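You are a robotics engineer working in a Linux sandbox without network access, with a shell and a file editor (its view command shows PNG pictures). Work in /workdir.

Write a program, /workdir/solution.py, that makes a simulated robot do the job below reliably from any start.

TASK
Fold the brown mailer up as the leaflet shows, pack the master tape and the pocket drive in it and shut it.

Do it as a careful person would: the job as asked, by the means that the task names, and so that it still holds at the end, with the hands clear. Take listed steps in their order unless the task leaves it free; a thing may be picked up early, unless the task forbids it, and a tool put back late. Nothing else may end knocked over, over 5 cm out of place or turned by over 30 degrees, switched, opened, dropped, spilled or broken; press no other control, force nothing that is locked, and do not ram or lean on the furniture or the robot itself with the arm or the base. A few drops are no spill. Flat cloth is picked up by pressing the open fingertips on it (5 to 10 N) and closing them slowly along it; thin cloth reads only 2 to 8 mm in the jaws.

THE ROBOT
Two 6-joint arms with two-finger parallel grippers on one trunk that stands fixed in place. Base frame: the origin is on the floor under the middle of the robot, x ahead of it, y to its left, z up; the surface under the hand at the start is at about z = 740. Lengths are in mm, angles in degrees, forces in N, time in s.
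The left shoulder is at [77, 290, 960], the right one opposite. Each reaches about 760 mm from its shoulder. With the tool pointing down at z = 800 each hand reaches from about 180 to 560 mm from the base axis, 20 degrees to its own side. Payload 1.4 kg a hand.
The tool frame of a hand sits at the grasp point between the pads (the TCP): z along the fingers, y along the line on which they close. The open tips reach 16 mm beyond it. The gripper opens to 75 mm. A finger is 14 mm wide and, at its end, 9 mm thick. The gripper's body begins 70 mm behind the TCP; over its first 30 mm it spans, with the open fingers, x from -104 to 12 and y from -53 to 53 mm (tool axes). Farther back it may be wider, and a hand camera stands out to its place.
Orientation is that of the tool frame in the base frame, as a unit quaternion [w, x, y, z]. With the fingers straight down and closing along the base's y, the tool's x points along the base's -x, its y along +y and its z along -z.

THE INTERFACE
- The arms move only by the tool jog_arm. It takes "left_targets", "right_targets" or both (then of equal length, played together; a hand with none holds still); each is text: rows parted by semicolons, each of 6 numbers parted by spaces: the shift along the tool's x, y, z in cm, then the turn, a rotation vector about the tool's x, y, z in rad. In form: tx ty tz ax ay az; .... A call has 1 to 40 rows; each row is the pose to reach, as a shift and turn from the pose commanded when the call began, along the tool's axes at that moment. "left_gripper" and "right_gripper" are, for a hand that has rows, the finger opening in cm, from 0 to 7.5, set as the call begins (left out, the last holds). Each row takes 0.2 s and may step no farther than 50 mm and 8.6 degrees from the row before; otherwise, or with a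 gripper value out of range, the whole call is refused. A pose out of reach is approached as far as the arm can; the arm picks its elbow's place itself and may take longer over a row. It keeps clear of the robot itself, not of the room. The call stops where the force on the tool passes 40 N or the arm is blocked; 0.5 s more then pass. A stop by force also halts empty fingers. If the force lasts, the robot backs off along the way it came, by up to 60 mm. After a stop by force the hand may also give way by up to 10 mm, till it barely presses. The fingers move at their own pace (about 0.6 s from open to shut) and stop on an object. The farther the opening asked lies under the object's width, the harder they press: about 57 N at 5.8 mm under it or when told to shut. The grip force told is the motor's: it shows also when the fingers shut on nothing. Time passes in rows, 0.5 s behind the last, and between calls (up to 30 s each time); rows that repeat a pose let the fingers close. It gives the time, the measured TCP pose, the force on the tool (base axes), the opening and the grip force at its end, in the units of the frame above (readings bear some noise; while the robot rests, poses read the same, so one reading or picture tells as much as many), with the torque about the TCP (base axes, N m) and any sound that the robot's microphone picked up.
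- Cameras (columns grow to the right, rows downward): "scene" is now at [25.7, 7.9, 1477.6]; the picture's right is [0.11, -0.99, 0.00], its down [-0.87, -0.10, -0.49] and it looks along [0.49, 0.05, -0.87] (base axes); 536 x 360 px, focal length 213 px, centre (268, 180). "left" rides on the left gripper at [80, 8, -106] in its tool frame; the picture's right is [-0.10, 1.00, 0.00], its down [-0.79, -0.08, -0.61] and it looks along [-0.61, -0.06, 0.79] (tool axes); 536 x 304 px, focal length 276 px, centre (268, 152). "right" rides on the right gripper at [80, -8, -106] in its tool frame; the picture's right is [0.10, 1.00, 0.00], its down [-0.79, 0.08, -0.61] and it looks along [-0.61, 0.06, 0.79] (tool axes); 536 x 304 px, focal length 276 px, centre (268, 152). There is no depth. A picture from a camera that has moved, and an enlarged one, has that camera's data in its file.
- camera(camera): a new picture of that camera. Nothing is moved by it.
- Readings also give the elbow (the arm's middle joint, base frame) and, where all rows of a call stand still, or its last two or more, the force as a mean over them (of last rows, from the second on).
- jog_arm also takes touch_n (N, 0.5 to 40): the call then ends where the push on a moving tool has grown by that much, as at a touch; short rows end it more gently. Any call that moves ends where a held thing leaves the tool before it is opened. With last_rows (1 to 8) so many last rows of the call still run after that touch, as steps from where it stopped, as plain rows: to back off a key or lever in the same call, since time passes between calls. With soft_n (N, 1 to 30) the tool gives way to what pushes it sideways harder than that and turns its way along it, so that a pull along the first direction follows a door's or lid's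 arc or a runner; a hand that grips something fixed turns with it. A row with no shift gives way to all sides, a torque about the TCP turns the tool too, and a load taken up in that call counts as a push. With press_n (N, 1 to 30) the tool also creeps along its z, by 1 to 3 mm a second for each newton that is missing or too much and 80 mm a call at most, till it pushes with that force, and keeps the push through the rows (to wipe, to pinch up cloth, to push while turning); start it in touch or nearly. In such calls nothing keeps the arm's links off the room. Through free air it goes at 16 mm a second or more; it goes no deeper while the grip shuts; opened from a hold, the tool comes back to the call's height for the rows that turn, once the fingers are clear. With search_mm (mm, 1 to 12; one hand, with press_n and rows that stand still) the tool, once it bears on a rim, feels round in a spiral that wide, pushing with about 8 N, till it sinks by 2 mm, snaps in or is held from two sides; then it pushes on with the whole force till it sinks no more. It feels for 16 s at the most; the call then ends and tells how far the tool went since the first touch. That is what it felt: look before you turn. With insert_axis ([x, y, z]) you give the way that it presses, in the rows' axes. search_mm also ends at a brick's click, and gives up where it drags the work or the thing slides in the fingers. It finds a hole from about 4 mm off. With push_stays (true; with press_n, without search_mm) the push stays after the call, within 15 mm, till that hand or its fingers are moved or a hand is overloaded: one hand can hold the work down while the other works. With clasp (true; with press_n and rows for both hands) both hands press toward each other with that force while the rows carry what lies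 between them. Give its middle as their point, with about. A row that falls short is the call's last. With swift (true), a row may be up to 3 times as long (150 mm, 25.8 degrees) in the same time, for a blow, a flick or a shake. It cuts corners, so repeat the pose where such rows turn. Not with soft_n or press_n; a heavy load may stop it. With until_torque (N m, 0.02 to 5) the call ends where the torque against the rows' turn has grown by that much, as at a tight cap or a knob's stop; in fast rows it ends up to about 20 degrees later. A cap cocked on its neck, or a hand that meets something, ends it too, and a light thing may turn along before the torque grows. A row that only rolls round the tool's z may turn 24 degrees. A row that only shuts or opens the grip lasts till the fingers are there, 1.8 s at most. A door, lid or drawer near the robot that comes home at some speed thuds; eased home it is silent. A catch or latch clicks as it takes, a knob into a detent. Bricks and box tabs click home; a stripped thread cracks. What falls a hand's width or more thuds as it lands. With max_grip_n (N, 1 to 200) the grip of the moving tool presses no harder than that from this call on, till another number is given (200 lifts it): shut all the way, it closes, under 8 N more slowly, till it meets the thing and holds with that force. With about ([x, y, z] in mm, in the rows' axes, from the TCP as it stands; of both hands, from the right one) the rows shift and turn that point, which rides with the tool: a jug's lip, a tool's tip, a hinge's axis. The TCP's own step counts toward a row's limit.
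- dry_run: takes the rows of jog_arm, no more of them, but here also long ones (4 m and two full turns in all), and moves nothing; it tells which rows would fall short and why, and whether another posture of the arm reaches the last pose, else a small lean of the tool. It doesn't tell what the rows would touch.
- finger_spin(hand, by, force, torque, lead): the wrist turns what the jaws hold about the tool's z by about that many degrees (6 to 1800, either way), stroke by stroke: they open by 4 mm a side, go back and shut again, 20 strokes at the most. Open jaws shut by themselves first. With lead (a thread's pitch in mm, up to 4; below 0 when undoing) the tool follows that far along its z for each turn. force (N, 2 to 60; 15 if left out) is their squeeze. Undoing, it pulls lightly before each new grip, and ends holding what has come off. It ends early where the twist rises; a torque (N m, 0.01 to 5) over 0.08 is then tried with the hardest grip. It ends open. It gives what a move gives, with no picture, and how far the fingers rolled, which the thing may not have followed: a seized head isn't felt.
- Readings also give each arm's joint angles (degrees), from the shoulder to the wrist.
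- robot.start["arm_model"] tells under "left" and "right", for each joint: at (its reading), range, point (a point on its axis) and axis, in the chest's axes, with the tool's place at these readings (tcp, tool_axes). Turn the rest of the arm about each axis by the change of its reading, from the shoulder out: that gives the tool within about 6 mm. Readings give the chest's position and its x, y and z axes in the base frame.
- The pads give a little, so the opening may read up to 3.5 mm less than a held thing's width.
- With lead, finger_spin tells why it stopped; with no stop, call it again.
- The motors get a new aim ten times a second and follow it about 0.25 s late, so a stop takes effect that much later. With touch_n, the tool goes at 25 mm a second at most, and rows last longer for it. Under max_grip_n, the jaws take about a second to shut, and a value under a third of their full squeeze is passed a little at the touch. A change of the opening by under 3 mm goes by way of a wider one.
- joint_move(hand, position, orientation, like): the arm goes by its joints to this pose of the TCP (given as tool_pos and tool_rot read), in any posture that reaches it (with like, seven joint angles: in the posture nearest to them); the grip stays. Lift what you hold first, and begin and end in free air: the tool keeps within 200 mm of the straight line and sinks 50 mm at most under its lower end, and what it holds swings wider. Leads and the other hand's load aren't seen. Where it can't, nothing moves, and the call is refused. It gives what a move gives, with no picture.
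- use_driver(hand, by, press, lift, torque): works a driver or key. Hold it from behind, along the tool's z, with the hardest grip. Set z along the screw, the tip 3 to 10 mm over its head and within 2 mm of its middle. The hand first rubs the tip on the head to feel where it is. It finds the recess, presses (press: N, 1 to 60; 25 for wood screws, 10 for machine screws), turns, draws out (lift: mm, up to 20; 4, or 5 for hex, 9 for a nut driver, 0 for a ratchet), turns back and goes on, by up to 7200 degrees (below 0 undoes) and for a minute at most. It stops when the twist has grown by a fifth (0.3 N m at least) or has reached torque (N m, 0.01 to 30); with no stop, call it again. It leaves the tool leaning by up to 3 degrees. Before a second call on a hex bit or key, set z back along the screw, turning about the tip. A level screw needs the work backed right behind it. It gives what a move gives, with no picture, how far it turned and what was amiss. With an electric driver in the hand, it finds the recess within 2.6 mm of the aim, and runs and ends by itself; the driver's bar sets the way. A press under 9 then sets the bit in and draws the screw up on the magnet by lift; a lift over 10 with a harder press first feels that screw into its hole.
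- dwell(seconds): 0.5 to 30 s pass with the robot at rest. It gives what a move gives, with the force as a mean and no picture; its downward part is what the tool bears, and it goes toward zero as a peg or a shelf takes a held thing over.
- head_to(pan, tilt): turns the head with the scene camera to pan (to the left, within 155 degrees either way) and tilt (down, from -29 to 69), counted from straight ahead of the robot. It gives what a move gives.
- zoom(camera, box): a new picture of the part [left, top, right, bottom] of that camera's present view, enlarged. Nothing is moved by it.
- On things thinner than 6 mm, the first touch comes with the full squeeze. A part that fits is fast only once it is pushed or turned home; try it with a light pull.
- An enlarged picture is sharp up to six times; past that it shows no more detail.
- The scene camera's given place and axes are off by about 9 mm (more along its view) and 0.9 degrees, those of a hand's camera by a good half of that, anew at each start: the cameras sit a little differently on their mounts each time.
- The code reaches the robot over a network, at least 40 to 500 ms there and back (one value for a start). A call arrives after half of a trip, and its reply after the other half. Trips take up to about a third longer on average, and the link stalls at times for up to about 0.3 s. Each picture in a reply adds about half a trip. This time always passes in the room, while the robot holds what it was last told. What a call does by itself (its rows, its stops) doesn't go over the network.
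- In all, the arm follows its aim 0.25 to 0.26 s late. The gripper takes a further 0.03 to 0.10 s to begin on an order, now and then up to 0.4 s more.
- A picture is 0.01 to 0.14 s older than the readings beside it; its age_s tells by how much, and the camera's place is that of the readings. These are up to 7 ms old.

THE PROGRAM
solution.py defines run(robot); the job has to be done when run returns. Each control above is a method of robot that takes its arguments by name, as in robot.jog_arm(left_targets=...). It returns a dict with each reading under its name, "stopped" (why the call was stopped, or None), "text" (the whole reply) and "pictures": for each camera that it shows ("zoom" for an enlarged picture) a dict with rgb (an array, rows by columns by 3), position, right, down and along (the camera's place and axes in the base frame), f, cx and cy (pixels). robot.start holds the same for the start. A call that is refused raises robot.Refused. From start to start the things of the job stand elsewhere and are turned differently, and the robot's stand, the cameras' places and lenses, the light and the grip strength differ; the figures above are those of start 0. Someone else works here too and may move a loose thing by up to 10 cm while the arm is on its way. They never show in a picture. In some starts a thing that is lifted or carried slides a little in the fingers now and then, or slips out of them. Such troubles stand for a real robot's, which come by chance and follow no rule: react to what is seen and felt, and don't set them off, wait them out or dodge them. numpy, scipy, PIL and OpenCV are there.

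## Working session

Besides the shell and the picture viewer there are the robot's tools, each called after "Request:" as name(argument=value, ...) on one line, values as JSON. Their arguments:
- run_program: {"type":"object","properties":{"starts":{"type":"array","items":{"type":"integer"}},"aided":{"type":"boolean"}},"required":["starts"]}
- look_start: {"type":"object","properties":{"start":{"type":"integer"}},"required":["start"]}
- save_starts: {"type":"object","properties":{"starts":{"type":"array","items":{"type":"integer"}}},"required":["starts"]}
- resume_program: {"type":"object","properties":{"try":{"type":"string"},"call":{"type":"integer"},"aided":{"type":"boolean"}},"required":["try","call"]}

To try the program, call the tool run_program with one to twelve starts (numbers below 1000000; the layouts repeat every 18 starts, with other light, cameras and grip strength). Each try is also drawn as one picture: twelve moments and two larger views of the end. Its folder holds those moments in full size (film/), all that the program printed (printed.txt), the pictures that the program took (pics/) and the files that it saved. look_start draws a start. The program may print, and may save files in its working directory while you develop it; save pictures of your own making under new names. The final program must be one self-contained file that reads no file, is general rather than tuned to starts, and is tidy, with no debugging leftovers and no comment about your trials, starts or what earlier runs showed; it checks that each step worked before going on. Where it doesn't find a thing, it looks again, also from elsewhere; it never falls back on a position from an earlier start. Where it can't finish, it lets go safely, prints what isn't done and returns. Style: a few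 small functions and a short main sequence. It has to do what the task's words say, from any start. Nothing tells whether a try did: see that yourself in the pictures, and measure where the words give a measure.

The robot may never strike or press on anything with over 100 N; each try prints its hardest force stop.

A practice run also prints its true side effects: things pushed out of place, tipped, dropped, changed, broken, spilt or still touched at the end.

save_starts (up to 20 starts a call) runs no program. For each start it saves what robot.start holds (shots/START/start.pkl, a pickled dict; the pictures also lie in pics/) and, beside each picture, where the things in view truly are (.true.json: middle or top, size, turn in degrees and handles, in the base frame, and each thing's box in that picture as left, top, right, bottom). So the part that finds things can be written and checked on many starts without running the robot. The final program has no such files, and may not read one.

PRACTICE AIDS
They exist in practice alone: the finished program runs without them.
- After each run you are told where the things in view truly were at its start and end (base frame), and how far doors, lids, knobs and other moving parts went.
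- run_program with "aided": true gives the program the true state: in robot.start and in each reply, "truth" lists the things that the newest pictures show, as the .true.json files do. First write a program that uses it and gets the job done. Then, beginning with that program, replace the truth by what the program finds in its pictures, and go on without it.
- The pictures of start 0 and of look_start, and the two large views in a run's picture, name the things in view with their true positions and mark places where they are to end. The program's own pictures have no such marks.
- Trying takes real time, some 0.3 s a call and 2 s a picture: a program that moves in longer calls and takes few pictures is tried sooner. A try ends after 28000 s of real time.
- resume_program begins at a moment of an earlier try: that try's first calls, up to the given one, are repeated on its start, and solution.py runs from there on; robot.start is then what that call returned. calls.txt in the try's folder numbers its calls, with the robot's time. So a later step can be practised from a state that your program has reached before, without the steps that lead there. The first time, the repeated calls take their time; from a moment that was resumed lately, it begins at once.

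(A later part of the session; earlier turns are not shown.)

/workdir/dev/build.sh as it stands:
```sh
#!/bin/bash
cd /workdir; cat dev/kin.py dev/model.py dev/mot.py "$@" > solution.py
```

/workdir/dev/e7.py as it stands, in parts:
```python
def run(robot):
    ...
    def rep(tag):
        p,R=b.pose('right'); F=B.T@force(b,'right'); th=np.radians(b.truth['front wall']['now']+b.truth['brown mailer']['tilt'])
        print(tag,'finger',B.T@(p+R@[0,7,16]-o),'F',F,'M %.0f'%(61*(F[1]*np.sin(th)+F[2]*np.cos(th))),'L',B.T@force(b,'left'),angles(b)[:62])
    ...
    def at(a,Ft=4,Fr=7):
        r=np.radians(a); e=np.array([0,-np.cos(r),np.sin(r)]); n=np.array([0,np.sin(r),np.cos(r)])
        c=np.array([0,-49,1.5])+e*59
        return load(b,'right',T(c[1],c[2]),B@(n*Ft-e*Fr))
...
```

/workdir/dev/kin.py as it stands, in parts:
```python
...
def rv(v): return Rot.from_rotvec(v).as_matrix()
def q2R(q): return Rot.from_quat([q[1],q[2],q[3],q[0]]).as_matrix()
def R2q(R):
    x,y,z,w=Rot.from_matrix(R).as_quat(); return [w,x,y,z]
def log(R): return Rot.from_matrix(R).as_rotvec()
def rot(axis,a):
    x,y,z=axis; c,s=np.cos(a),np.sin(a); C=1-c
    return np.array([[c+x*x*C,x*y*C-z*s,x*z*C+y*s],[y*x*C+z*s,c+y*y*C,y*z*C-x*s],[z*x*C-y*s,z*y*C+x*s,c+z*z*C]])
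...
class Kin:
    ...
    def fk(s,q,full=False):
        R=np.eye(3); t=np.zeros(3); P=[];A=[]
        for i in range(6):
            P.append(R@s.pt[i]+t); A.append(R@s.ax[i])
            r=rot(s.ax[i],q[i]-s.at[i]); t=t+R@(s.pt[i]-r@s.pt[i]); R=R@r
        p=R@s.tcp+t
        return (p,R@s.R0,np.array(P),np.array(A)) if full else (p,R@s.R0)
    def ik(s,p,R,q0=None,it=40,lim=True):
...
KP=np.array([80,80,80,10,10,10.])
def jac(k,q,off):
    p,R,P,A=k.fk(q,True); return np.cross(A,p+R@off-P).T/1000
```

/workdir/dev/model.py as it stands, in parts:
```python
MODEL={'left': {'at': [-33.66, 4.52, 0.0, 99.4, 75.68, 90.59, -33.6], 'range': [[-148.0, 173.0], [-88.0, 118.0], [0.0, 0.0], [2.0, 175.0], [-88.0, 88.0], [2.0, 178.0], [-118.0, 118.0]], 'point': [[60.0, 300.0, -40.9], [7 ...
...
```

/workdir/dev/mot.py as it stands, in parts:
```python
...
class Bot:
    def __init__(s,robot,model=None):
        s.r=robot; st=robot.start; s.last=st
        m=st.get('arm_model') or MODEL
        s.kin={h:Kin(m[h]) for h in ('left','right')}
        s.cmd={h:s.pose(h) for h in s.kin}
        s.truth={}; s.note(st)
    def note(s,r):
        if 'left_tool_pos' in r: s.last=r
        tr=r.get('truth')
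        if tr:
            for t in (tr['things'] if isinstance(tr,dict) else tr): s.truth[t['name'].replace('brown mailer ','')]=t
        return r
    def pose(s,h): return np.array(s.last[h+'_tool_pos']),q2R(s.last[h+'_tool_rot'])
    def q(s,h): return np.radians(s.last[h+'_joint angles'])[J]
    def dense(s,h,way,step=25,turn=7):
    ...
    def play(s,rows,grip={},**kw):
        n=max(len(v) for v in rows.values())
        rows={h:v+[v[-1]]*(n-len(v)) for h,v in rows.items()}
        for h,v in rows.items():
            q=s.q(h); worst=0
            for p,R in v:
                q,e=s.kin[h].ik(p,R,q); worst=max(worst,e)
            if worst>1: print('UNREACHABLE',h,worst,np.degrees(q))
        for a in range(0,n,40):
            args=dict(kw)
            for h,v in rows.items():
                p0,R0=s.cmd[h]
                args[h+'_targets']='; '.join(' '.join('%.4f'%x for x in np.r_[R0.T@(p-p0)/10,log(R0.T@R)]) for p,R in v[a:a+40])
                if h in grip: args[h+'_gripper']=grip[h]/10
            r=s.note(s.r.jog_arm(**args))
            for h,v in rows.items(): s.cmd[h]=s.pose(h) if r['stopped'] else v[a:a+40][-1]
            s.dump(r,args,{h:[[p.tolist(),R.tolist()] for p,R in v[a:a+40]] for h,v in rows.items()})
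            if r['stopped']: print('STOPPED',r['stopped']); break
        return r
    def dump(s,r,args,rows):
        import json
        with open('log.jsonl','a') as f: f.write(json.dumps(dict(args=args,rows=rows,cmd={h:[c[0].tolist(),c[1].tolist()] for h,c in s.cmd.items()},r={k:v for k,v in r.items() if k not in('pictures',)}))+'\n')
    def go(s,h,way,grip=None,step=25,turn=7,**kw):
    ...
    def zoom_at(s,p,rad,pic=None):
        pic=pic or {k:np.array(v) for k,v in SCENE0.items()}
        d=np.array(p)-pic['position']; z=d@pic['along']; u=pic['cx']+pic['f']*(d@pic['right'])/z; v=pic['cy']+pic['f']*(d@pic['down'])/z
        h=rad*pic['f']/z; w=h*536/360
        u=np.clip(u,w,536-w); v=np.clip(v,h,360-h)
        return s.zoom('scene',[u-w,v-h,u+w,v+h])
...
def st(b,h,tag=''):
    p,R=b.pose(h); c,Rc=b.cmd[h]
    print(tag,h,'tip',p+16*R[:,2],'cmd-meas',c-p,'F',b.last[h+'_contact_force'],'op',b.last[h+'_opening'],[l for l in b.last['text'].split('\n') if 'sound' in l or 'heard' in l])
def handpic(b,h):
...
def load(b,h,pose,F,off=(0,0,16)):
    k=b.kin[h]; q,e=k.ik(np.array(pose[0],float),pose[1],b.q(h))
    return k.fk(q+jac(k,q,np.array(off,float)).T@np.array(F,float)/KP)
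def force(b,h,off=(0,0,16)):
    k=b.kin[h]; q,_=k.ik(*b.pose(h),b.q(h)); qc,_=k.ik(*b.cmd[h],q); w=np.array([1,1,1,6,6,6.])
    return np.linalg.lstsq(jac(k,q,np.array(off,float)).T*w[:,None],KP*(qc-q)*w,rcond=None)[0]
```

View /workdir/pics/s.png

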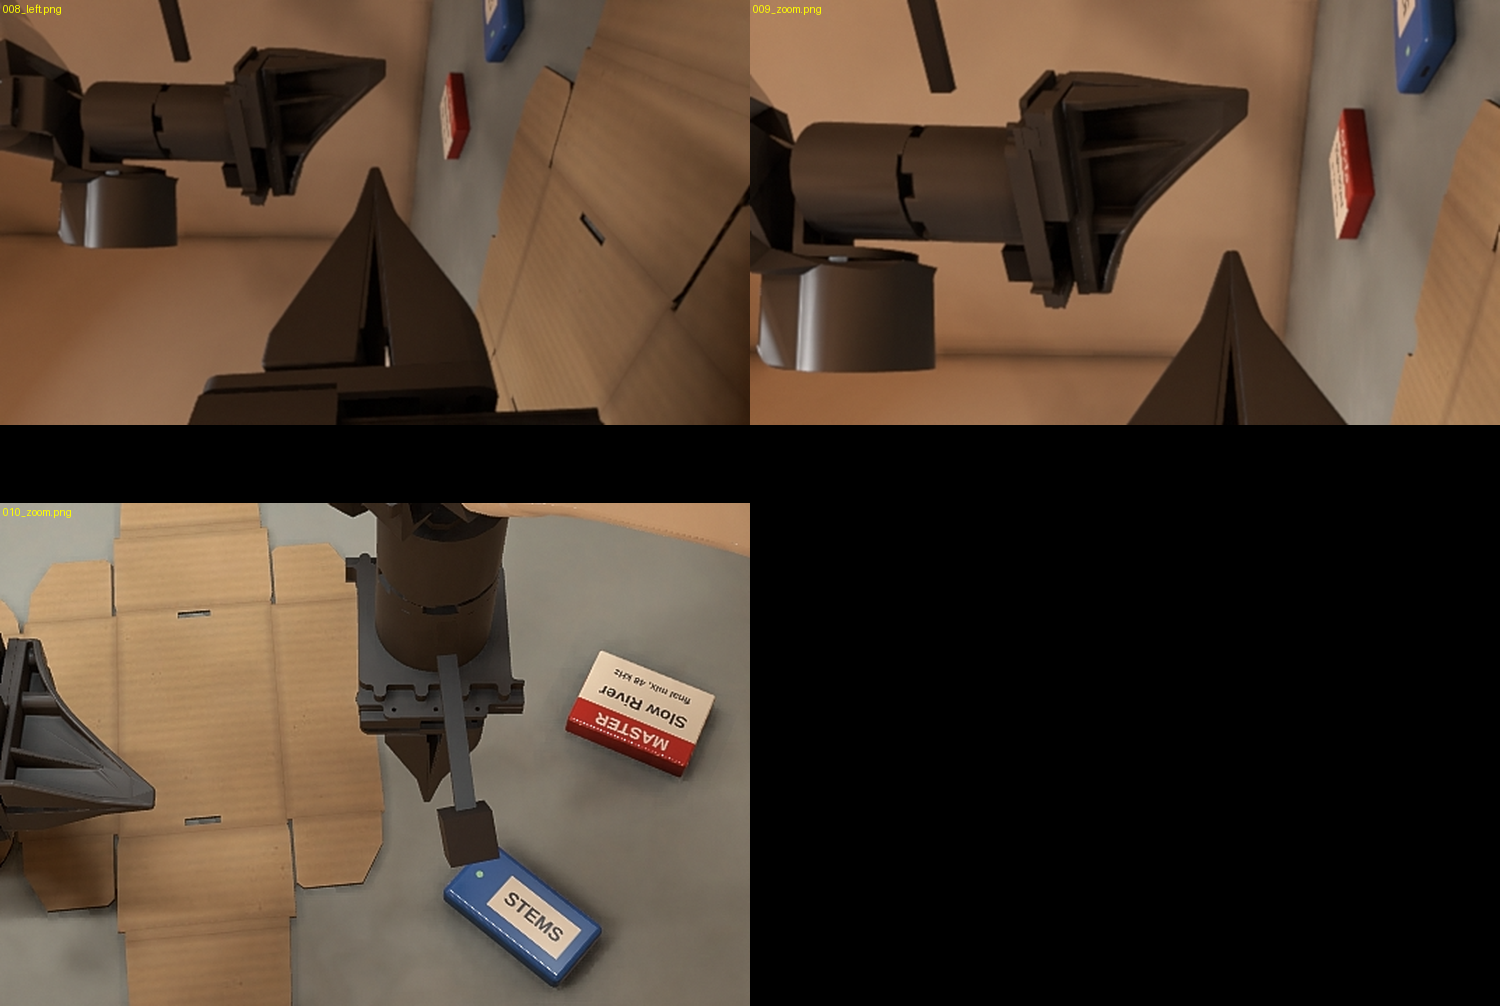

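```bash
cd /workdir; cat > dev/t5.py <<'E'
import json,numpy as np,cv2,sys
exec(open('dev/kin.py').read())
L=[json.loads(l) for l in open('runs/018_start7/log.jsonl')][-1]['r']
out=[]
for f,h,y0,off in (('009_zoom','right',0,0),('008_left','right',0,0),('010_zoom','left',0,0)):
    c=json.load(open(f'runs/018_start7/pics/{f}.json')); im=cv2.imread(f'runs/018_start7/pics/{f}.png')
    p=np.array(L[h+'_tool_pos']); R=q2R(L[h+'_tool_rot'])
    s=3; xs=np.arange(-140,60,1/s); zs=np.arange(-270,40,1/s)
    XX,ZZ=np.meshgrid(xs,zs); P=p+np.stack([XX,XX*0+y0,ZZ],-1)@R.T-np.array(c['position'])
    d=P@c['along']; u=c['cx']+c['f']*(P@c['right'])/d; v=c['cy']+c['f']*(P@c['down'])/d
    o=cv2.remap(im,u.astype('f'),v.astype('f'),cv2.INTER_CUBIC); o=(255*(o/255.)**0.6).astype('u1')
    for x in range(-140,60,20): cv2.line(o,(int((x+140)*s),0),(int((x+140)*s),2000),(0,255,255) if x else (0,0,255),1); cv2.putText(o,str(x),(int((x+140)*s),12),0,.4,(0,255,0))
    for z in range(-260,40,20): cv2.line(o,(0,int((z+270)*s)),(2000,int((z+270)*s)),(0,255,255) if z else (0,0,255),1); cv2.putText(o,str(z),(0,int((z+270)*s)),0,.4,(0,255,0))
    out.append(o)
cv2.imwrite('pics/s.png',np.hstack(out))
E
python3 dev/t5.py
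```

```text
(no output)
```

View /workdir/pics/s.png

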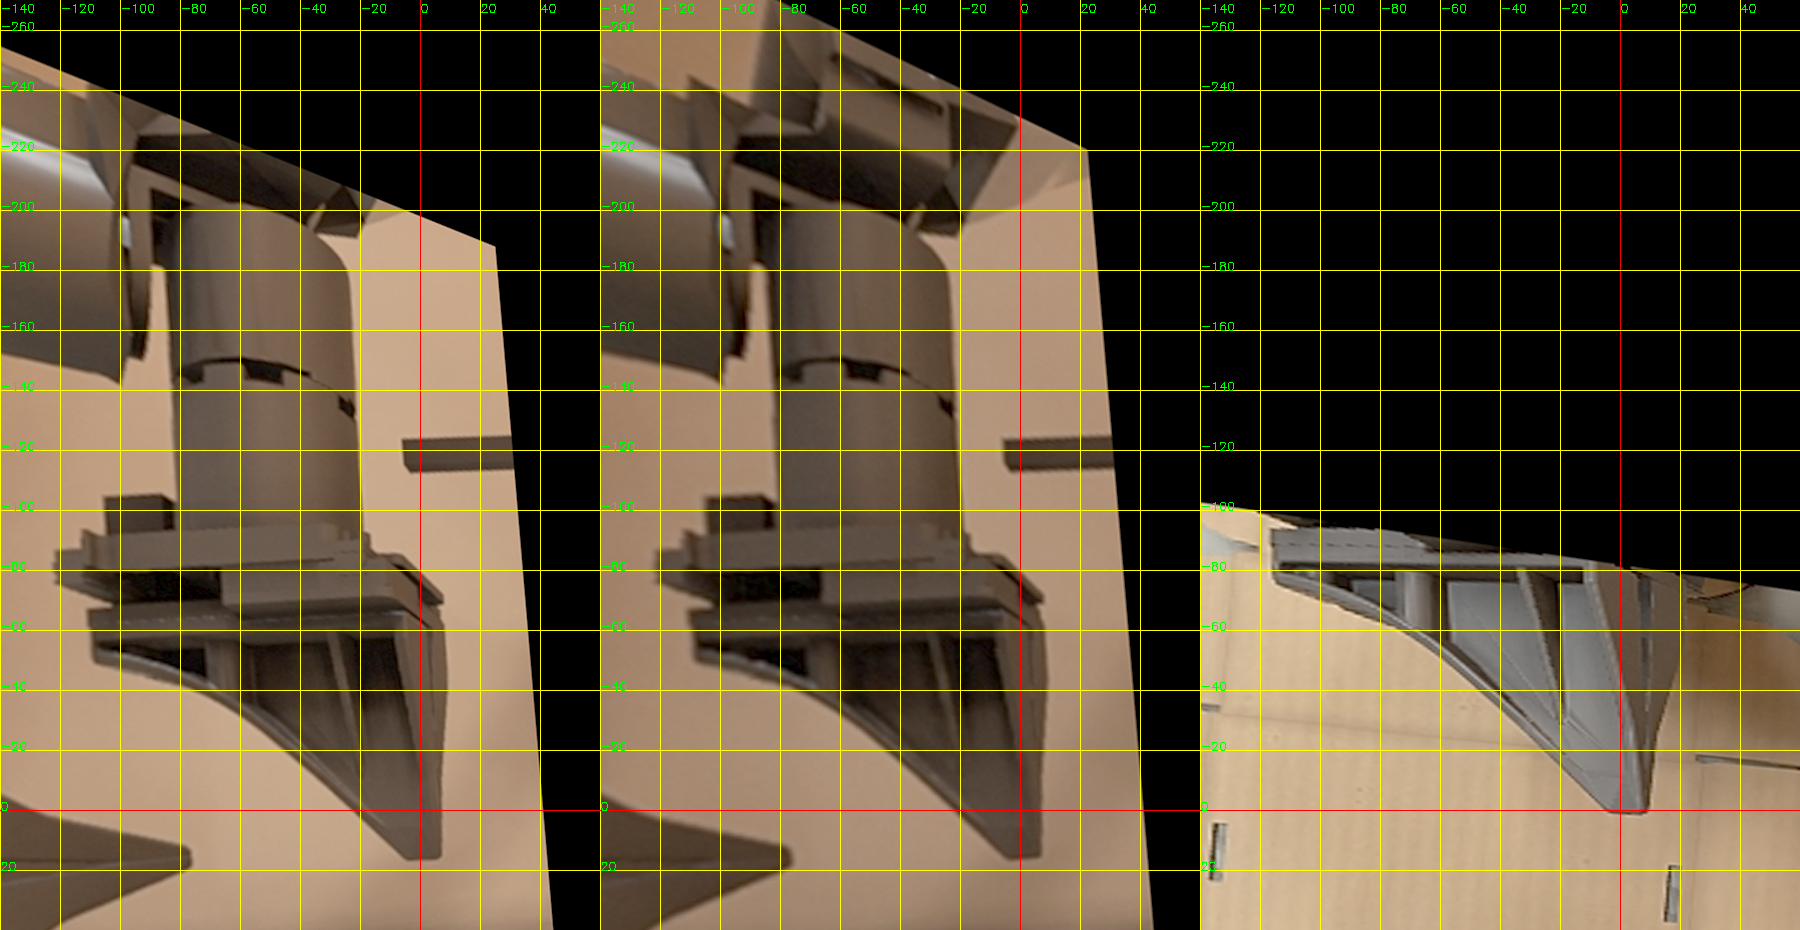

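```bash
cd /workdir; mkdir -p loc; cat > loc/sim.py <<'E'
"""My own rough MuJoCo stand-in for the robot and the mailer (design aid only)."""
import numpy as np, mujoco, cv2, os, sys
from scipy.spatial import ConvexHull
_d=os.path.dirname(os.path.abspath(__file__))
exec(open(_d+'/../dev/kin.py').read()); exec(open(_d+'/../dev/model.py').read())
def S(v,k=1e-3): return ' '.join('%.6g'%(x*k) for x in np.ravel(v))
def mir(P,sx=1,sy=1): return [(x*sx,y*sy) for x,y in P]
def rect(x0,x1,y0,y1): return [(x0,y0),(x1,y0),(x1,y1),(x0,y1)]
EAR=[(80,55),(123,55),(127,59),(127,94),(102,109),(80,110.4)]
WING=[(72,115),(79,116),(90,120.5),(99,126.5),(107,134),(116,145),(124,157),(124,187.5),(72,205.5)]
TUCK=[(67.5,212.3),(67.5,251),(65.5,259),(60,265),(52,267)]
PAN={'floor':(None,(0,0),None,0,[rect(-74,74,-51.5,51.5)]+[mir(r,s) for s in(1,-1) for r in(rect(74,83.3,11,51.5),rect(74,83.3,-51.5,-11),rect(78.8,83.3,-11,11))]),
 'front wall':('floor',(0,-51.5),(-1,0,0),160,[rect(-80,80,-102,-51.5),[(-80,-102),(-6,-102),(-11,-112.3),(-80,-112.3)],[(80,-102),(6,-102),(11,-112.3),(80,-112.3)]]),
 'back wall':('floor',(0,51.5),(1,0,0),160,[rect(-80,80,51.5,112.3)]),
 'lid':('back wall',(0,112.3),(1,0,0),144,[rect(-72,72,112.3,212.3)]),
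 'tuck flap':('lid',(0,212.3),(1,0,0),135,[TUCK+mir(TUCK,-1)])}
for n,s in(('right',1),('left',-1)):
    ax=(0,-s,0)
    PAN[n+' front ear']=('front wall',(80*s,0),ax,55,[mir(EAR,s,-1)])
    PAN[n+' back ear']=('back wall',(80*s,0),ax,55,[mir(EAR,s)])
    PAN[n+' lid wing']=('lid',(72*s,0),ax,90,[mir(WING,s)])
    PAN[n+' outer wall']=('floor',(83.3*s,0),ax,103,[mir([(83.3,-51.5),(89,-53),(144.3,-53),(144.3,53),(89,53),(83.3,51.5)],s)])
    PAN[n+' wall top']=(n+' outer wall',(144.3*s,0),ax,98,[mir(rect(144.3,151.1,-49,49),s)])
    PAN[n+' inner wall']=(n+' wall top',(151.1*s,0),ax,98,[mir([(151.1,-49),(209.5,-45.5),(209.5,45.5),(151.1,49)],s)])
def boxv(x0,x1,y0,y1,z0,z1): return np.array([(x,y,z) for x in(x0,x1) for y in(y0,y1) for z in(z0,z1)],float)
def cylv(a,b,r,n=10):
    a=np.array(a,float);b=np.array(b,float);d=(b-a)/np.linalg.norm(b-a);u=np.cross(d,[.3,.5,.8]);u/=np.linalg.norm(u);v=np.cross(d,u)
    return np.array([e+r*(np.cos(t)*u+np.sin(t)*v) for e in(a,b) for t in np.arange(n)*2*np.pi/n])
def finger(s,tt=6.):
    lay=lambda z,x0,x1,t,y0=0,c=0:[(x0,s*y0,z),(x1,s*y0,z),(x0+c,s*t,z),(x1-c*.3,s*t,z)]
    return [np.array(lay(16,-5,5,tt-1.5)+lay(14,-7.5,6,tt)+lay(-4,-24,6.5,9.5,0,4)),np.array(lay(-4,-24,6.5,9.5,.3,4)+lay(-42,-66,8,18,2,6)+lay(-62,-70,9,22,3,6)),np.array(lay(-42,-66,-40,18,2)+lay(-54,-100,-40,18,3)+lay(-70,-100,9,22,3))]
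def handv(side):
    return [boxv(-104,12,-45,45,-100,-70),cylv((-44,0,-100),(-44,0,-195),30),boxv(70,100,8*side-13,8*side+13,-130,-102),boxv(0,75,8*side-5,8*side+5,-125,-115)]
class Refused(Exception): pass
class Sim:
    Refused=Refused
    def __init__(s,box=(340,0,-90),seed=0,err=0.,mu_t=.5,mu_c=.4,mu_f=1.,items=((330,-300,0),(440,-300,0)),tt=6.,tab=1.5,kscale=1.):
        s.rng=rng=np.random.default_rng(seed); s.kin={h:Kin(MODEL[h]) for h in('left','right')}; s.meshes={}; s.tabF=tab
        def G(name,V,cls,rgb,extra=''):
            s.meshes[name]=np.array(V,float); return f'<geom name="{name}" type="mesh" mesh="{name}" class="{cls}" rgba="{S(rgb,1)} 1" {extra}/>'
        def panel(n):
            par,piv,ax,L,polys=PAN[n]
            g=''.join(G(f'{n}#{i}',[(x,y,z) for x,y in P for z in(-1.5,1.5)],'card',(.85,.65,.4)) for i,P in enumerate(polys))
            j='<freejoint name="floor"/>' if par is None else f'<joint name="{n}" pos="{S([*piv,0])}" axis="{S(ax,1)}" range="-3.0 3.05" armature="2e-5" damping="{.006*L/160}" frictionloss="{.002*L/160}" stiffness="1"/>'
            pos=f'pos="{S([box[0],box[1],741.55])}" euler="0 0 {np.radians(box[2])}"' if par is None else ''
            return f'<body name="{n}" {pos}>{j}{g}'+''.join(panel(c) for c in PAN if PAN[c][0]==n)+'</body>'
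        arms='';act='';eq=''
        for h,k in s.kin.items():
            side=1 if h=='left' else -1; T=lambda V:np.array(V)@k.R0.T+k.tcp; x=''
            for i,(m,c) in enumerate(zip((.3,1.4,1.,.47,.4,.5),(k.pt[1],(k.pt[1]+k.pt[2])/2,(k.pt[2]+k.pt[3])/2,k.pt[3],k.pt[5],T([-44,0,-90])))):
                x+=f'<body name="{h}{i}" gravcomp="1"><inertial pos="{S(c)}" mass="{m}" diaginertia="{S([m*.002]*3,1)}"/><joint name="{h}{i}" pos="{S(k.pt[i])}" axis="{S(k.ax[i],1)}" ref="{k.at[i]}" range="{S(k.rng[i]+[-.03,.03],1)}" armature="{.032 if i<3 else .002}" frictionloss="{.6 if i<3 else .08}" damping="{5 if i<3 else 1}" solimpfriction=".999 .999 .001"/>'
                act+=f'<position name="{h}{i}" joint="{h}{i}" kp="{KP[i]}"/>'
                if i==2: x+=G(f'{h} forearm',cylv(k.pt[2],k.pt[3],32),h,(.9,.9,.9))
                if i==3: x+=G(f'{h} j4',cylv(k.pt[3]-k.ax[3]*35,k.pt[3]+k.ax[3]*35,32),h,(.3,.3,.3))+G(f'{h} j5',cylv(k.pt[4],k.pt[4]-k.ax[4]*55*np.sign(k.ax[4]@(k.pt[5]-k.pt[4])),30),h,(.3,.3,.3))
            x+=''.join(G(f'{h} '+nm,T(V),h,(.35,.35,.4)) for nm,V in zip(('body','motor','camera','stalk'),handv(side)))
            for f in(1,-1):
                x+=f'<body name="{h} f{f}" gravcomp="1"><inertial pos="{S(k.tcp)}" mass=".05" diaginertia="1e-4 1e-4 1e-4"/><joint name="{h} f{f}" type="slide" axis="{S(k.R0[:,1]*f,1)}" range="0 .0375" armature=".2" damping="100"/>'+''.join(G(f'{h} finger{f}#{i}',T(V),h,(.3,.4,.6) if h=='left' else (.6,.35,.35),f'priority="1" friction="{mu_f} .003 .0001"') for i,V in enumerate(finger(f,tt)))+'</body>'
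            act+=f'<position name="{h} g" joint="{h} f1" kp="40000" forcerange="-114 114"/>'; eq+=f'<joint joint1="{h} f1" joint2="{h} f-1" solref=".003 1"/>'
            arms+=x+'</body>'*6
        its=''.join(f'<body name="{n}" pos="{S([p[0],p[1],740.1+d[2]/2])}" euler="0 0 {np.radians(p[2])}"><freejoint name="{n}"/>'+G(n,boxv(*np.ravel([(-a/2,a/2) for a in d])),'item',c,f'mass="{m}"')+'</body>' for (n,d,c,m),p in zip((('master tape',(80,58,17),(.9,.3,.3),.05),('pocket drive',(88,46,16),(.2,.3,.9),.07)),items))
        xml=f'''<mujoco><compiler angle="radian"/><option timestep=".001" integrator="implicitfast" cone="elliptic" impratio="10" noslip_iterations="0"><flag multiccd="enable"/></option>
<default><geom solref=".003 1" solimp=".99 .999 .0005"/><default class="card"><geom density="170" friction="{mu_c}" contype="1" conaffinity="15"/></default><default class="item"><geom friction=".4" contype="1" conaffinity="15"/></default>
<default class="left"><geom contype="2" conaffinity="13" friction=".6"/></default><default class="right"><geom contype="4" conaffinity="11" friction=".6"/></default></default>
<asset>{"".join(f'<mesh name="{n}" vertex="{S(V)}"/>' for n,V in s.meshes.items())}</asset>
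<worldbody><geom name="table" type="plane" size="2 2 .1" pos="0 0 .74" friction="{mu_t}" contype="8" conaffinity="7"/>{panel("floor")}{its}{arms}</worldbody><equality>{eq}</equality><actuator>{act}</actuator></mujoco>'''
        s.m=m=mujoco.MjModel.from_xml_string(xml); s.d=d=mujoco.MjData(m)
        s.H=[n for n in PAN if n!='floor']; s.hj=np.array([m.joint(n).id for n in s.H]); s.hq=m.jnt_qposadr[s.hj]; s.hv=m.jnt_dofadr[s.hj]
        s.L=np.array([PAN[n][3] for n in s.H])/160.*kscale; s.mx=np.zeros(len(s.H)); s.rest=np.zeros(len(s.H)); s.latched={'left':False,'right':False}
        s.aq={h:np.array([m.joint(f'{h}{i}').qposadr[0] for i in range(6)]) for h in s.kin}; s.ac={h:np.array([m.actuator(f'{h}{i}').id for i in range(6)]) for h in s.kin}
        s.off={h:np.radians(rng.normal(size=6)*[.3,.3,.3,1.5,1.5,1.5])*err for h in s.kin}
        s.aim={};s.cmd={};s.grip={h:75. for h in s.kin};s.g=dict(s.grip);s.gmax={h:57. for h in s.kin}
        for h,k in s.kin.items():
            s.cmd[h]=(np.array([300,200 if h=='left' else -200,960.]),np.diag([-1,1,-1.])); q,_=k.ik(*s.cmd[h],np.radians([30,10,90,75,90,30])); s.aim[h]=q
            d.qpos[s.aq[h]]=q+s.off[h]; d.ctrl[s.ac[h]]=q+s.off[h]
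            for f in(1,-1): d.joint(f'{h} f{f}').qpos=.0375
        s.faces={}; s.film=[]; s.filmdt=None; s.nextfilm=0; s.sound=[]; s.hits={}; s.views=None; s.maxF=0
        s.wait(.1); s.start=s.read(); s.start['arm_model']=MODEL
    def creases(s):
        a=s.d.qpos[s.hq]; s.mx=np.maximum(s.mx,np.abs(a))
        w=np.radians(np.minimum(np.maximum(np.degrees(s.mx),16),16.8+.32*np.degrees(s.mx)))
        s.rest=np.clip(s.rest,a-w,a+w)
        Mp=np.interp(np.degrees(s.mx),[0,30,90,140],[.25,.25,.19,.235]); k=np.minimum(1.7,Mp/np.maximum(np.minimum(s.mx,w),1e-3))
        s.m.jnt_stiffness[s.hj]=k*s.L; s.m.qpos_spring[s.hq]=s.rest
    def tabs(s):
        d=s.d; fl=d.body('floor'); R=fl.xmat.reshape(3,3); d.qfrc_applied[:]=0
        for n,sg in(('left',-1),('right',1)):
            b=d.body(n+' inner wall'); P=b.xpos+b.xmat.reshape(3,3)@[.2115*sg,0,0]; p=R.T@(P-fl.xpos)*1000; x=p[0]*sg; F=0
            if p[2]<3 and 60<x<85:
                if x>75.5 and not s.latched[n]: s.latched[n]=True; s.sound.append('click')
                if s.latched[n]: F=np.clip((76.4-x)*3,-15,15)
                elif x>66: F=-s.tabF
            else: s.latched[n]=False
            if F:
                for bb,sn in((b,1),(fl,-1)): mujoco.mj_applyFT(s.m,d,R[:,0]*sg*F*sn,np.zeros(3),P,bb.id,d.qfrc_applied)
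    def wait(s,t):
        m,d=s.m,s.d
        for _ in range(int(round(t/.004))):
            for h in s.kin:
                d.ctrl[s.ac[h]]+=(s.aim[h]+s.off[h]-d.ctrl[s.ac[h]])*.004/.13
                s.g[h]+=np.clip(s.grip[h]-s.g[h],-.5,.5); a=m.actuator(h+' g'); d.ctrl[a.id]=(s.g[h] if s.g[h]>.1 else -6)/2000; a.forcerange=[-2*s.gmax[h],2*s.gmax[h]]
            s.creases(); s.tabs(); mujoco.mj_step(m,d,4)
            if s.filmdt and d.time>=s.nextfilm: s.nextfilm=d.time+s.filmdt; s.snap()
        s.note_hits()
    def contacts(s,minF=.15,skip=True):
        out={}; f=np.zeros(6)
        for i in range(s.d.ncon):
            c=s.d.contact[i]; a,b=sorted(s.m.geom(g).name for g in c.geom); mujoco.mj_contactForce(s.m,s.d,i,f)
            if skip and 'table' in(a,b) and not any(w in a+b for w in('finger','camera','body')): continue
            sh=lambda n:n if 'finger' in n else n.split('#')[0]
            out[sh(a),sh(b)]=out.get((sh(a),sh(b)),0)+f[0]
        return {k:round(v,1) for k,v in out.items() if v>minF}
    def note_hits(s):
        for (a,b),v in s.contacts(.3).items():
            if any(w in a+'|'+b for w in('camera','stalk','body','motor',' j4',' j5','forearm')) or ('finger' in a and 'finger' in b): s.hits[a,b]=max(s.hits.get((a,b),0),v)
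    def opening(s,h): return float(s.d.joint(h+' f1').qpos[0]+s.d.joint(h+' f-1').qpos[0])*1000
    def true_tool(s,h): return s.kin[h].fk(s.d.qpos[s.aq[h]])
    def box(s): b=s.d.body('floor'); return b.xpos*1000,b.xmat.reshape(3,3).copy()
    def angles(s): return dict(zip(s.H,np.degrees(s.d.qpos[s.hq])))
    def truth(s):
        T=[]
        for n,b in(('brown mailer','floor'),('master tape',)*2,('pocket drive',)*2):
            b=s.d.body(b);R=b.xmat.reshape(3,3); T.append(dict(name=n,centre=(b.xpos*1000).round(1).tolist(),yaw=round(float(np.degrees(np.arctan2(R[1,0],R[0,0]))),1),tilt=round(float(np.degrees(np.arccos(min(1,R[2,2])))))))
        return T+[dict(name='brown mailer '+n,now=round(float(a),1)) for n,a in s.angles().items()]
    def F(s,h):
        k=s.kin[h]; q=s.d.qpos[s.aq[h]]; w=np.array([1,1,1,6,6,6.])
        return -np.linalg.lstsq(jac(k,q,np.zeros(3)).T*w[:,None],KP*(s.d.ctrl[s.ac[h]]-q)*w,rcond=None)[0]
    def read(s,stopped=None):
        r=dict(time_s=s.d.time,stopped=stopped,text='sound: '+' '.join(s.sound) if s.sound else '',truth=s.truth(),pictures={}); s.sound=[]
        for h,k in s.kin.items():
            q=s.d.qpos[s.aq[h]]-s.off[h]; p,R=k.fk(q)
            r.update({h+'_tool_pos':p.tolist(),h+'_tool_rot':R2q(R),h+'_contact_force':s.F(h).round(1).tolist(),h+'_opening':round(s.opening(h),1),h+'_grasp_force':abs(float(s.d.actuator(h+' g').force[0]))/2,h+'_joint angles':np.degrees(np.insert(q,2,0)).tolist()})
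        return r
    def jog_arm(s,**a):
        s.wait(.12); rows={}
        for h in s.kin:
            if h+'_targets' in a:
                v=np.array([[float(x) for x in r.split()] for r in a[h+'_targets'].split(';')]); p0,R0=s.cmd[h]
                rows[h]=[(p0+R0@r[:3]*10,R0@rv(r[3:])) for r in v]; assert len(v)<=40
                for (p,R),(p2,R2) in zip([s.cmd[h]]+rows[h],rows[h]):
                    if np.linalg.norm(p2-p)>50.01 or np.linalg.norm(log(R.T@R2))>.1502: raise Refused('step')
                if h+'_gripper' in a: s.grip[h]=a[h+'_gripper']*10
                if 'max_grip_n' in a: s.gmax[h]=min(57,a['max_grip_n'])
        for i in range(max(map(len,rows.values()))):
            p0=dict(s.cmd)
            for t in(.5,1):
                for h,v in rows.items():
                    (pa,Ra),(pb,Rb)=p0[h],v[i]; s.cmd[h]=(pa+(pb-pa)*t,Ra@rv(log(Ra.T@Rb)*t)); s.aim[h],_=s.kin[h].ik(*s.cmd[h],s.aim[h])
                s.wait(.1)
                for h in rows:
                    f=np.linalg.norm(s.F(h)); s.maxF=max(s.maxF,f)
                    if f>45:
                        for g in rows: s.aim[g]=s.d.qpos[s.aq[g]]-s.off[g]; s.cmd[g]=s.kin[g].fk(s.aim[g])
                        s.wait(.5); return s.read('force')
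        s.wait(.5); return s.read()
    def dwell(s,seconds): s.wait(min(seconds,1)); return s.read()
    def camera(s,camera): r=s.read(); r['pictures'][camera]=None; return r
    def zoom(s,camera,box): r=s.read(); r['pictures']['zoom']=None; return r
    def save(s):
        import copy
        return copy.deepcopy((s.d.qpos,s.d.qvel,s.d.ctrl,s.d.time,s.mx,s.rest,s.aim,s.cmd,s.grip,s.g,s.gmax,s.latched))
    def restore(s,st):
        import copy
        qp,qv,ct,s.d.time,s.mx,s.rest,s.aim,s.cmd,s.grip,s.g,s.gmax,s.latched=copy.deepcopy(st); s.d.qpos[:]=qp;s.d.qvel[:]=qv;s.d.ctrl[:]=ct; s.wait(.02); s.start=s.read(); s.start['arm_model']=MODEL
    def preset(s,**mx):
        """name=(max angle reached[, present angle]); names by initials"""
        for i,n in enumerate(s.H):
            v=mx.get(''.join(w[0] for w in n.split()))
            if v is None: continue
            v=np.ravel(v); s.mx[i]=np.radians(v[0]); s.rest[i]=np.radians(max(0,.68*v[0]-16.8)); s.d.qpos[s.hq[i]]=np.radians(v[1]) if len(v)>1 else s.rest[i]
        s.wait(.2); s.start=s.read(); s.start['arm_model']=MODEL
    def render(s,az,el,at=(0,0,50),span=380,W=400,Hh=300):
        """az 0: seen from the box's front"""
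        o,B=s.box(); yaw=np.arctan2(B[1,0],B[0,0]); B=rot((0,0,1),yaw); a,e=np.radians([az,el])
        f=B@[-np.sin(a)*np.cos(e),np.cos(a)*np.cos(e),-np.sin(e)]; r=B@[np.cos(a),np.sin(a),0]; dn=np.cross(f,r); c=o+B@at; k=W/span
        im=np.full((Hh,W,3),(200,215,205),np.uint8); zb=np.full((Hh,W),1e9,'f'); ids=np.zeros((Hh,W),np.int32); n=0; light=np.array([-.3,.45,.85])
        for name,V in s.meshes.items():
            if name not in s.faces:
                h=ConvexHull(V); F={}
                for sx,eq in zip(h.simplices,h.equations): F.setdefault(tuple(eq.round(2)),set()).update(sx)
                s.faces[name]=[(np.array(e[:3]),np.array(list(ix))) for e,ix in F.items()]
            g=s.m.geom(name); b=s.d.body(int(g.bodyid[0])); R=b.xmat.reshape(3,3); P=V@R.T+b.xpos*1000-c; U=np.c_[P@r*k+W/2,P@dn*k+Hh/2]; D=P@f
            for fi,(nr,ix) in enumerate(s.faces[name]):
                nw=R@nr; n+=1
                if nw@f>-.02: continue
                u=U[ix]; x0,y0=np.maximum(np.floor(u.min(0)).astype(int),0); x1,y1=np.minimum(np.ceil(u.max(0)).astype(int)+1,[W,Hh])
                if x1<=x0 or y1<=y0: continue
                mk=np.zeros((y1-y0,x1-x0),np.uint8); cv2.fillConvexPoly(mk,cv2.convexHull(((u-[x0,y0])*16).astype(np.int32)),1,8,4)
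                yy,xx=np.mgrid[y0:y1,x0:x1]; z=np.clip(D[ix[0]]-((xx-u[0,0])*(nw@r)+(yy-u[0,1])*(nw@dn))/k/(nw@f),D[ix].min(),D[ix].max())
                w=(mk>0)&(z<zb[y0:y1,x0:x1]); zb[y0:y1,x0:x1][w]=z[w]; ids[y0:y1,x0:x1][w]=b.id
                col=g.rgba[2::-1]*(.62+.38*(nw@light))*255
                if name.split('#')[0] in PAN and nr[2]<-.5: col=col*[.8,.8,.9]
                im[y0:y1,x0:x1][w]=np.clip(col,0,255)
        ed=np.zeros((Hh,W),bool); ed[1:]|=ids[1:]!=ids[:-1]; ed[:,1:]|=ids[:,1:]!=ids[:,:-1]; im[ed]=im[ed]//2
        cv2.putText(im,'%.1f'%s.d.time,(2,12),0,.4,(0,0,0)); return im
    def snap(s,tag=''):
        ims=[s.render(*v) for v in (s.views or [(25,35)])]; cv2.putText(ims[0],str(tag),(45,12),0,.45,(0,0,160)); s.film+=ims
    def sheet(s,cols=4,path=None):
        F=s.film+[s.film[0]*0]*(-len(s.film)%cols); cv2.imwrite(path or _d+'/../pics/s.png',np.vstack([np.hstack(F[i:i+cols]) for i in range(0,len(F),cols)])); s.film=[]
E
cat > loc/t0.py <<'E'
import sys,time; sys.path.insert(0,'/workdir/loc')
from sim import *
src=open('/workdir/dev/mot.py').read(); exec(src); Bot.dump=lambda *a:None
s=Sim(box=(436,99,4.4)); t=time.time()
def hzoom(*a): s.snap()
exec(open('/workdir/dev/e7.py').read()); s.views=[(-60,30),(-90,0)]
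run(s); print(time.time()-t,s.d.time,s.hits); s.sheet()
E
python3 loc/t0.py; cat runs/015_start7/printed.txt | cut -c1-200
```

```text
 left tip [392.1  83.3 741.5] cmd-meas [-36.3  46.8 -64.6] F [1.0, -0.3, 22.7] op 0.0 []
[ -0.1  -0.7 -21.5]
0 finger [ -44.  -106.4    2.3] F [-0.1  6.3 -0.8] M -50 L [ -0.1  -1.1 -21.8] t=13 box [436.0, 98.0, 741.0] 4.0 tilt 0 | bw=0.0 fw=0.0 lbe=0
3 finger [ -43.5 -106.     5.6] F [0.1 6.5 1.4] M 102 L [ -0.1  -1.1 -21.8] t=14 box [436.0, 99.0, 741.0] 4.0 tilt 0 | bw=0.0 fw=2.5 lbe=0
8 finger [ -43.7 -105.3   10.2] F [0.2 7.  2.8] M 219 L [ -0.1  -1.1 -21.8] t=15 box [436.0, 99.0, 741.0] 4.0 tilt 0 | bw=0.0 fw=6.8 lbe=0
15 finger [ -43.5 -104.7   14.6] F [-0.1  7.2  2.9] M 257 L [ -0.1  -1.1 -21.8] t=16 box [436.0, 99.0, 741.0] 4.0 tilt 0 | bw=0.0 fw=10.7 lbe=
25 finger [ -43.9 -103.5   20.9] F [-0.1  7.8  2.5] M 288 L [ -0.1  -1.1 -21.9] t=17 box [436.0, 99.0, 741.0] 4.0 tilt 0 | bw=0.0 fw=17.2 lbe=
35 finger [ -44.  -100.1   28.5] F [-0.   8.   1.4] M 284 L [ -0.1  -1.1 -21.9] t=18 box [436.0, 99.0, 741.0] 4.0 tilt 0 | bw=0.0 fw=25.3 lbe=
50 finger [-44.4 -91.4  42.9] F [-0.3  8.2 -1.7] M 253 L [ -0.1  -1.1 -21.9] t=19 box [436.0, 99.0, 741.0] 4.0 tilt 0 | bw=0.0 fw=41.7 lbe=
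65 finger [-44.1 -77.3  56.1] F [-0.2  5.8 -1.6] M 259 L [ -0.1  -1.2 -21.9] t=20 box [436.0, 99.0, 741.0] 4.0 tilt 0 | bw=0.0 fw=60.6 lbe=
80 finger [-44.  -58.1  63.3] F [-0.4  4.7 -3.3] M 248 L [ -0.1  -1.1 -21.9] t=22 box [436.0, 99.0, 741.0] 4.0 tilt 0 | bw=0.0 fw=79.6 lbe=
90 finger [-44.2 -43.5  64.8] F [-0.6  3.2 -3.6] M 209 L [ -0.1  -1.1 -21.9] t=23 box [436.0, 99.0, 741.0] 4.0 tilt 0 | bw=0.0 fw=93.5 lbe=
2 finger [-42.5 -52.1  64.6] F [-0.   1.4 -1.9] M -3 L [ -0.1  -1.1 -21.9] t=24 box [436.0, 99.0, 741.0] 4.0 tilt 0 | bw=0.0 fw=51.8 lbe=
0 finger [-45.3 -58.3  58.4] F [ 0.2  0.  -0.7] M -26 L [ -0.1  -1.1 -21.9] t=25 box [436.0, 99.0, 741.0] 4.0 tilt 0 | bw=0.0 fw=46.8 lbe=
away finger [ -46.3 -123.8   48.2] F [0.6 0.1 0.3] M 17 L [ -0.2  -1.1 -21.9] t=27 box [436.0, 99.0, 741.0] 4.0 tilt 0 | bw=0.0 fw=46.8 lbe=
away finger [ -46.4 -123.9   48.1] F [0.6 0.1 0.4] M 19 L [ -0.2  -1.  -21.9] t=31 box [436.0, 99.0, 741.0] 4.0 tilt 0 | bw=0.0 fw=46.8 lbe=Traceback (most recent call last):
  File "/workdir/loc/t0.py", line 4, in <module>
    s=Sim(box=(436,99,4.4)); t=time.time()
  File "/workdir/loc/sim.py", line 66, in __init__
    s.m=m=mujoco.MjModel.from_xml_string(xml); s.d=d=mujoco.MjData(m)
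          ~~~~~~~~~~~~~~~~~~~~~~~~~~~~~~^^^^^
ValueError: Error: mesh 'floor#0' not found in geom 1
Element name 'floor#0', id 1, line 5
```

```bash
cd /workdir; python3 - <<'E'
p='loc/sim.py'; t=open(p).read()
t=t.replace("        xml=f'''<mujoco>","        card=panel('floor')\n        xml=f'''<mujoco>").replace('{panel("floor")}','{card}')
open(p,'w').write(t)
E
python3 loc/t0.py | cut -c1-200
```

```text
 left tip [391.7  79.8 744.7] cmd-meas [-36.   50.1 -67.7] F [-0.2, -0.4, 22.7] op -4.1 []
[  0.3  -0.4 -22. ]
0 finger [ -43.4 -109.4    1.4] F [-0.2  6.8 -0.7] M -42 L [  0.2  -0.4 -22. ] t=12 box [436.0, 99.0, 741.5] 4.4 tilt 0 | bw=0.0 fw=0.0 lbe=0
3 finger [ -43.4 -109.1    3.4] F [-0.1  6.9  2.1] M 138 L [  0.2  -0.4 -22. ] t=13 box [436.0, 99.0, 741.5] 4.4 tilt 0 | bw=0.0 fw=1.6 lbe=0
8 finger [-37.5 -57.4  28.8] F [-0.   0.3  0.6] M 35 L [  0.2  -0.4 -22.1] t=14 box [436.0, 99.1, 741.5] 4.4 tilt 0 | bw=0.0 fw=0.0 lbe=0
15 finger [-36.2 -55.8  30.8] F [-0.3 -0.   1.5] M 89 L [  0.2  -0.4 -22.1] t=15 box [436.0, 99.1, 741.5] 4.4 tilt 0 | bw=0.0 fw=0.0 lbe=0
25 finger [-35.5 -53.9  36.4] F [-0.4  0.1  1.3] M 79 L [  0.2  -0.4 -22.1] t=16 box [436.0, 99.1, 741.5] 4.4 tilt 0 | bw=0.0 fw=0.0 lbe=0
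35 finger [-36.  -48.5  44.2] F [-0.4  0.1  0.3] M 20 L [  0.2  -0.4 -22.1] t=17 box [436.0, 99.1, 741.5] 4.4 tilt 0 | bw=0.0 fw=0.0 lbe=0
50 finger [-38.2 -40.3  50.9] F [-0.2 -0.1 -0.5] M -32 L [  0.2  -0.4 -22.1] t=17 box [436.0, 99.1, 741.5] 4.4 tilt 0 | bw=0.0 fw=0.0 lbe=0
65 finger [-39.2 -43.3  60.1] F [-0.2 -0.2 -0.5] M -33 L [  0.2  -0.4 -22.1] t=19 box [436.0, 99.1, 741.5] 4.4 tilt 0 | bw=0.0 fw=0.0 lbe=0
80 finger [-40.2 -32.2  59.9] F [-0.2 -0.2 -0.6] M -36 L [  0.2  -0.4 -22.1] t=20 box [436.0, 99.1, 741.5] 4.4 tilt 0 | bw=0.0 fw=0.0 lbe=0
90 finger [-41.  -25.4  57.4] F [-0.2 -0.2 -0.6] M -35 L [  0.2  -0.4 -22.1] t=20 box [436.0, 99.1, 741.5] 4.4 tilt 0 | bw=0.0 fw=0.0 lbe=0
2 finger [-45.3 -40.4  58.5] F [ 0.3 -0.7  0.7] M 41 L [  0.2  -0.4 -22.1] t=22 box [436.0, 99.1, 741.5] 4.4 tilt 0 | bw=0.0 fw=0.0 lbe=0
0 finger [-45.3 -52.6  56.8] F [ 0.1 -0.7  0.2] M 10 L [  0.2  -0.4 -22.1] t=23 box [436.0, 99.1, 741.5] 4.4 tilt 0 | bw=0.0 fw=0.0 lbe=0
away finger [ -48.1 -121.4   49. ] F [ 0.6 -0.4  0.4] M 23 L [  0.2  -0.4 -22.1] t=24 box [436.0, 99.1, 741.5] 4.4 tilt 0 | bw=0.0 fw=0.0 lbe=0
away finger [ -48.  -121.4   48.9] F [ 0.5 -0.4  0.4] M 25 L [  0.2  -0.4 -22.1] t=25 box [436.0, 99.1, 741.5] 4.4 tilt 0 | bw=0.0 fw=0.0 lbe=0
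17.649479389190674 25.22000000000784 {}
```

```bash
cd /workdir; python3 - <<'E'
p='loc/sim.py'; t=open(p).read()
t=t.replace("lay(16,-5,5,tt-1.5)+lay(14,-7.5,6,tt)+","lay(16,-6,6,tt)+")
t=t.replace('range="0 .0375" armature=".2" damping="100"','range="0 .0375" armature="1" damping="100" solreflimit=".004 1" solimplimit=".99 .999 .001"').replace('solref=".003 1"/>\'','solref=".004 1" solimp=".99 .999 .001"/>\'')
t=t.replace('timestep=".001"','timestep=".002"').replace('solref=".003 1" solimp','solref=".004 1" solimp')
t=t.replace("t/.004","t/.008").replace("*.004/.13","*.008/.13").replace("-.5,.5); a=m","-1,1); a=m")
open(p,'w').write(t)
E
python3 -m cProfile -s tottime loc/t0.py | cut -c1-200 | head -36
```

```text
 left tip [392.8  78.8 747.1] cmd-meas [-37.1  51.1 -70.1] F [-0.3, -0.1, 23.4] op -0.0 []
[  0.4  -0.8 -22.7]
0 finger [ -43.1 -112.1    0.9] F [-0.3  7.1 -0.6] M -38 L [  0.3  -0.8 -22.7] t=12 box [436.0, 99.0, 741.5] 4.4 tilt 0 | bw=0.0 fw=0.1 lbe=0
3 finger [ -43.1 -112.     2.8] F [-0.2  7.3  2.1] M 143 L [  0.3  -0.8 -22.7] t=13 box [436.0, 99.0, 741.5] 4.4 tilt 0 | bw=0.0 fw=1.9 lbe=0
8 finger [ -43.1 -111.5    7.6] F [-0.2  7.7  3.6] M 268 L [  0.3  -0.8 -22.7] t=14 box [436.0, 99.0, 741.5] 4.4 tilt 0 | bw=0.0 fw=6.1 lbe=0
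15 finger [ -43.1 -111.1   10.1] F [-0.3  7.9  4.2] M 324 L [  0.3  -0.8 -22.7] t=15 box [436.0, 99.0, 741.5] 4.4 tilt 0 | bw=0.0 fw=8.2 lbe=0
25 finger [ -43.2 -109.6   17. ] F [-0.3  8.4  3.7] M 344 L [  0.3  -0.8 -22.7] t=15 box [436.0, 99.0, 741.5] 4.4 tilt 0 | bw=0.0 fw=14.5 lbe=
35 finger [ -43.2 -106.7   25.3] F [-0.3  8.7  2.3] M 332 L [  0.3  -0.8 -22.7] t=16 box [436.0, 99.1, 741.5] 4.4 tilt 0 | bw=0.0 fw=22.5 lbe=
50 finger [-43.2 -95.8  42.4] F [-0.4  8.5 -1.7] M 264 L [  0.3  -0.8 -22.7] t=17 box [436.0, 99.1, 741.5] 4.4 tilt 0 | bw=0.0 fw=41.4 lbe=
65 finger [-42.4 -45.2  60. ] F [-0.1  0.6 -0.6] M -20 L [  0.3  -0.8 -22.8] t=18 box [436.0, 99.1, 741.5] 4.4 tilt 0 | bw=0.0 fw=25.2 lbe=
80 finger [-39.9 -32.6  59.7] F [-0.3 -0.  -0.5] M -30 L [  0.3  -0.8 -22.8] t=19 box [436.0, 99.1, 741.5] 4.4 tilt 0 | bw=0.0 fw=25.2 lbe=
90 finger [-41.1 -25.3  57.3] F [-0.2 -0.2 -0.6] M -36 L [  0.3  -0.8 -22.8] t=20 box [436.0, 99.1, 741.5] 4.4 tilt 0 | bw=0.0 fw=25.2 lbe=
2 finger [-45.2 -40.4  58.5] F [ 0.3 -0.6  0.7] M 20 L [  0.3  -0.8 -22.8] t=21 box [436.0, 99.1, 741.5] 4.4 tilt 0 | bw=0.0 fw=25.2 lbe=
0 finger [-45.2 -52.6  56.8] F [ 0.1 -0.7  0.2] M -10 L [  0.3  -0.8 -22.8] t=22 box [436.0, 99.1, 741.5] 4.4 tilt 0 | bw=0.0 fw=25.2 lbe=
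away finger [ -48.  -121.5   49. ] F [ 0.6 -0.4  0.4] M 11 L [  0.3  -0.8 -22.8] t=24 box [436.0, 99.1, 741.5] 4.4 tilt 0 | bw=0.0 fw=25.2 lbe=
away finger [ -48.  -121.5   48.9] F [ 0.5 -0.4  0.4] M 13 L [  0.3  -0.8 -22.8] t=25 box [436.0, 99.1, 741.5] 4.4 tilt 0 | bw=0.0 fw=25.2 lbe=
9.73616361618042 24.583999999997253 {}
         1018310 function calls (980391 primitive calls) in 10.156 seconds

   Ordered by: internal time

   ncalls  tottime  percall  cumtime  percall filename:lineno(function)
     3073    6.993    0.002    6.993    0.002 {built-in method mujoco._functions.mj_step}
     3073    0.229    0.000    0.314    0.000 sim.py:79(creases)
     1075    0.174    0.000    0.314    0.000 <string>:17(fk)
    11569    0.098    0.000    0.098    0.000 _methods.py:98(_clip)
    73/37    0.091    0.001    0.728    0.020 {built-in method _imp.exec_dynamic}
     6457    0.091    0.000    0.113    0.000 <string>:8(rot)
    73/70    0.089    0.001    0.097    0.001 {built-in method _imp.create_dynamic}
     1102    0.083    0.000    0.273    0.000 <string>:7(log)
      372    0.077    0.000    0.077    0.000 {built-in method marshal.loads}
  20170/4    0.075    0.000    0.000    0.000 sim.py:108(<genexpr>)
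     1146    0.064    0.000    0.124    0.000 numeric.py:2373(isclose)
      2/0    0.059    0.030    0.000          sim.py:85(tabs)
     9437    0.055    0.000    0.055    0.000 {method 'reduce' of 'numpy.ufunc' objects}
      290    0.052    0.000    0.619    0.002 <string>:24(ik)
```

```bash
cd /workdir
cat > dev/t6.py <<'E'
import sys; sys.path.insert(0,'loc')
from sim import *
import json
out=[]
sc=.38
for i in range(18):
    c=json.load(open(f'shots/{i}/pics/000_scene.json')); im=cv2.imread(f'shots/{i}/pics/000_scene.png')
    xs=np.arange(900,-20,-1/sc); ys=np.arange(520,-520,-1/sc); YY,XX=np.meshgrid(ys,xs); P=np.stack([XX,YY,XX*0+740],-1)-np.array(c['position'])
    d=P@c['along']; u=c['cx']+c['f']*(P@c['right'])/d; v=c['cy']+c['f']*(P@c['down'])/d
    o=cv2.remap(im,u.astype('f'),v.astype('f'),cv2.INTER_CUBIC)
    B=rot((0,0,1),np.radians(-90))[:2,:2]
    for n in PAN:
        for Pl in PAN[n][4]:
            w=np.array(Pl)@B.T+[350,0]; cv2.polylines(o,[cv2.convexHull(np.c_[(520-w[:,1])*sc,(900-w[:,0])*sc].astype(np.int32))],True,(0,255,0),1)
    cv2.putText(o,str(i),(3,15),0,.6,(0,255,255),2); out.append(o)
out+=[o*0]*2
cv2.imwrite('pics/s.png',np.vstack([np.hstack(out[i:i+5]) for i in range(0,20,5)]))
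E
python3 dev/t6.py
```

```text
(no output)
```

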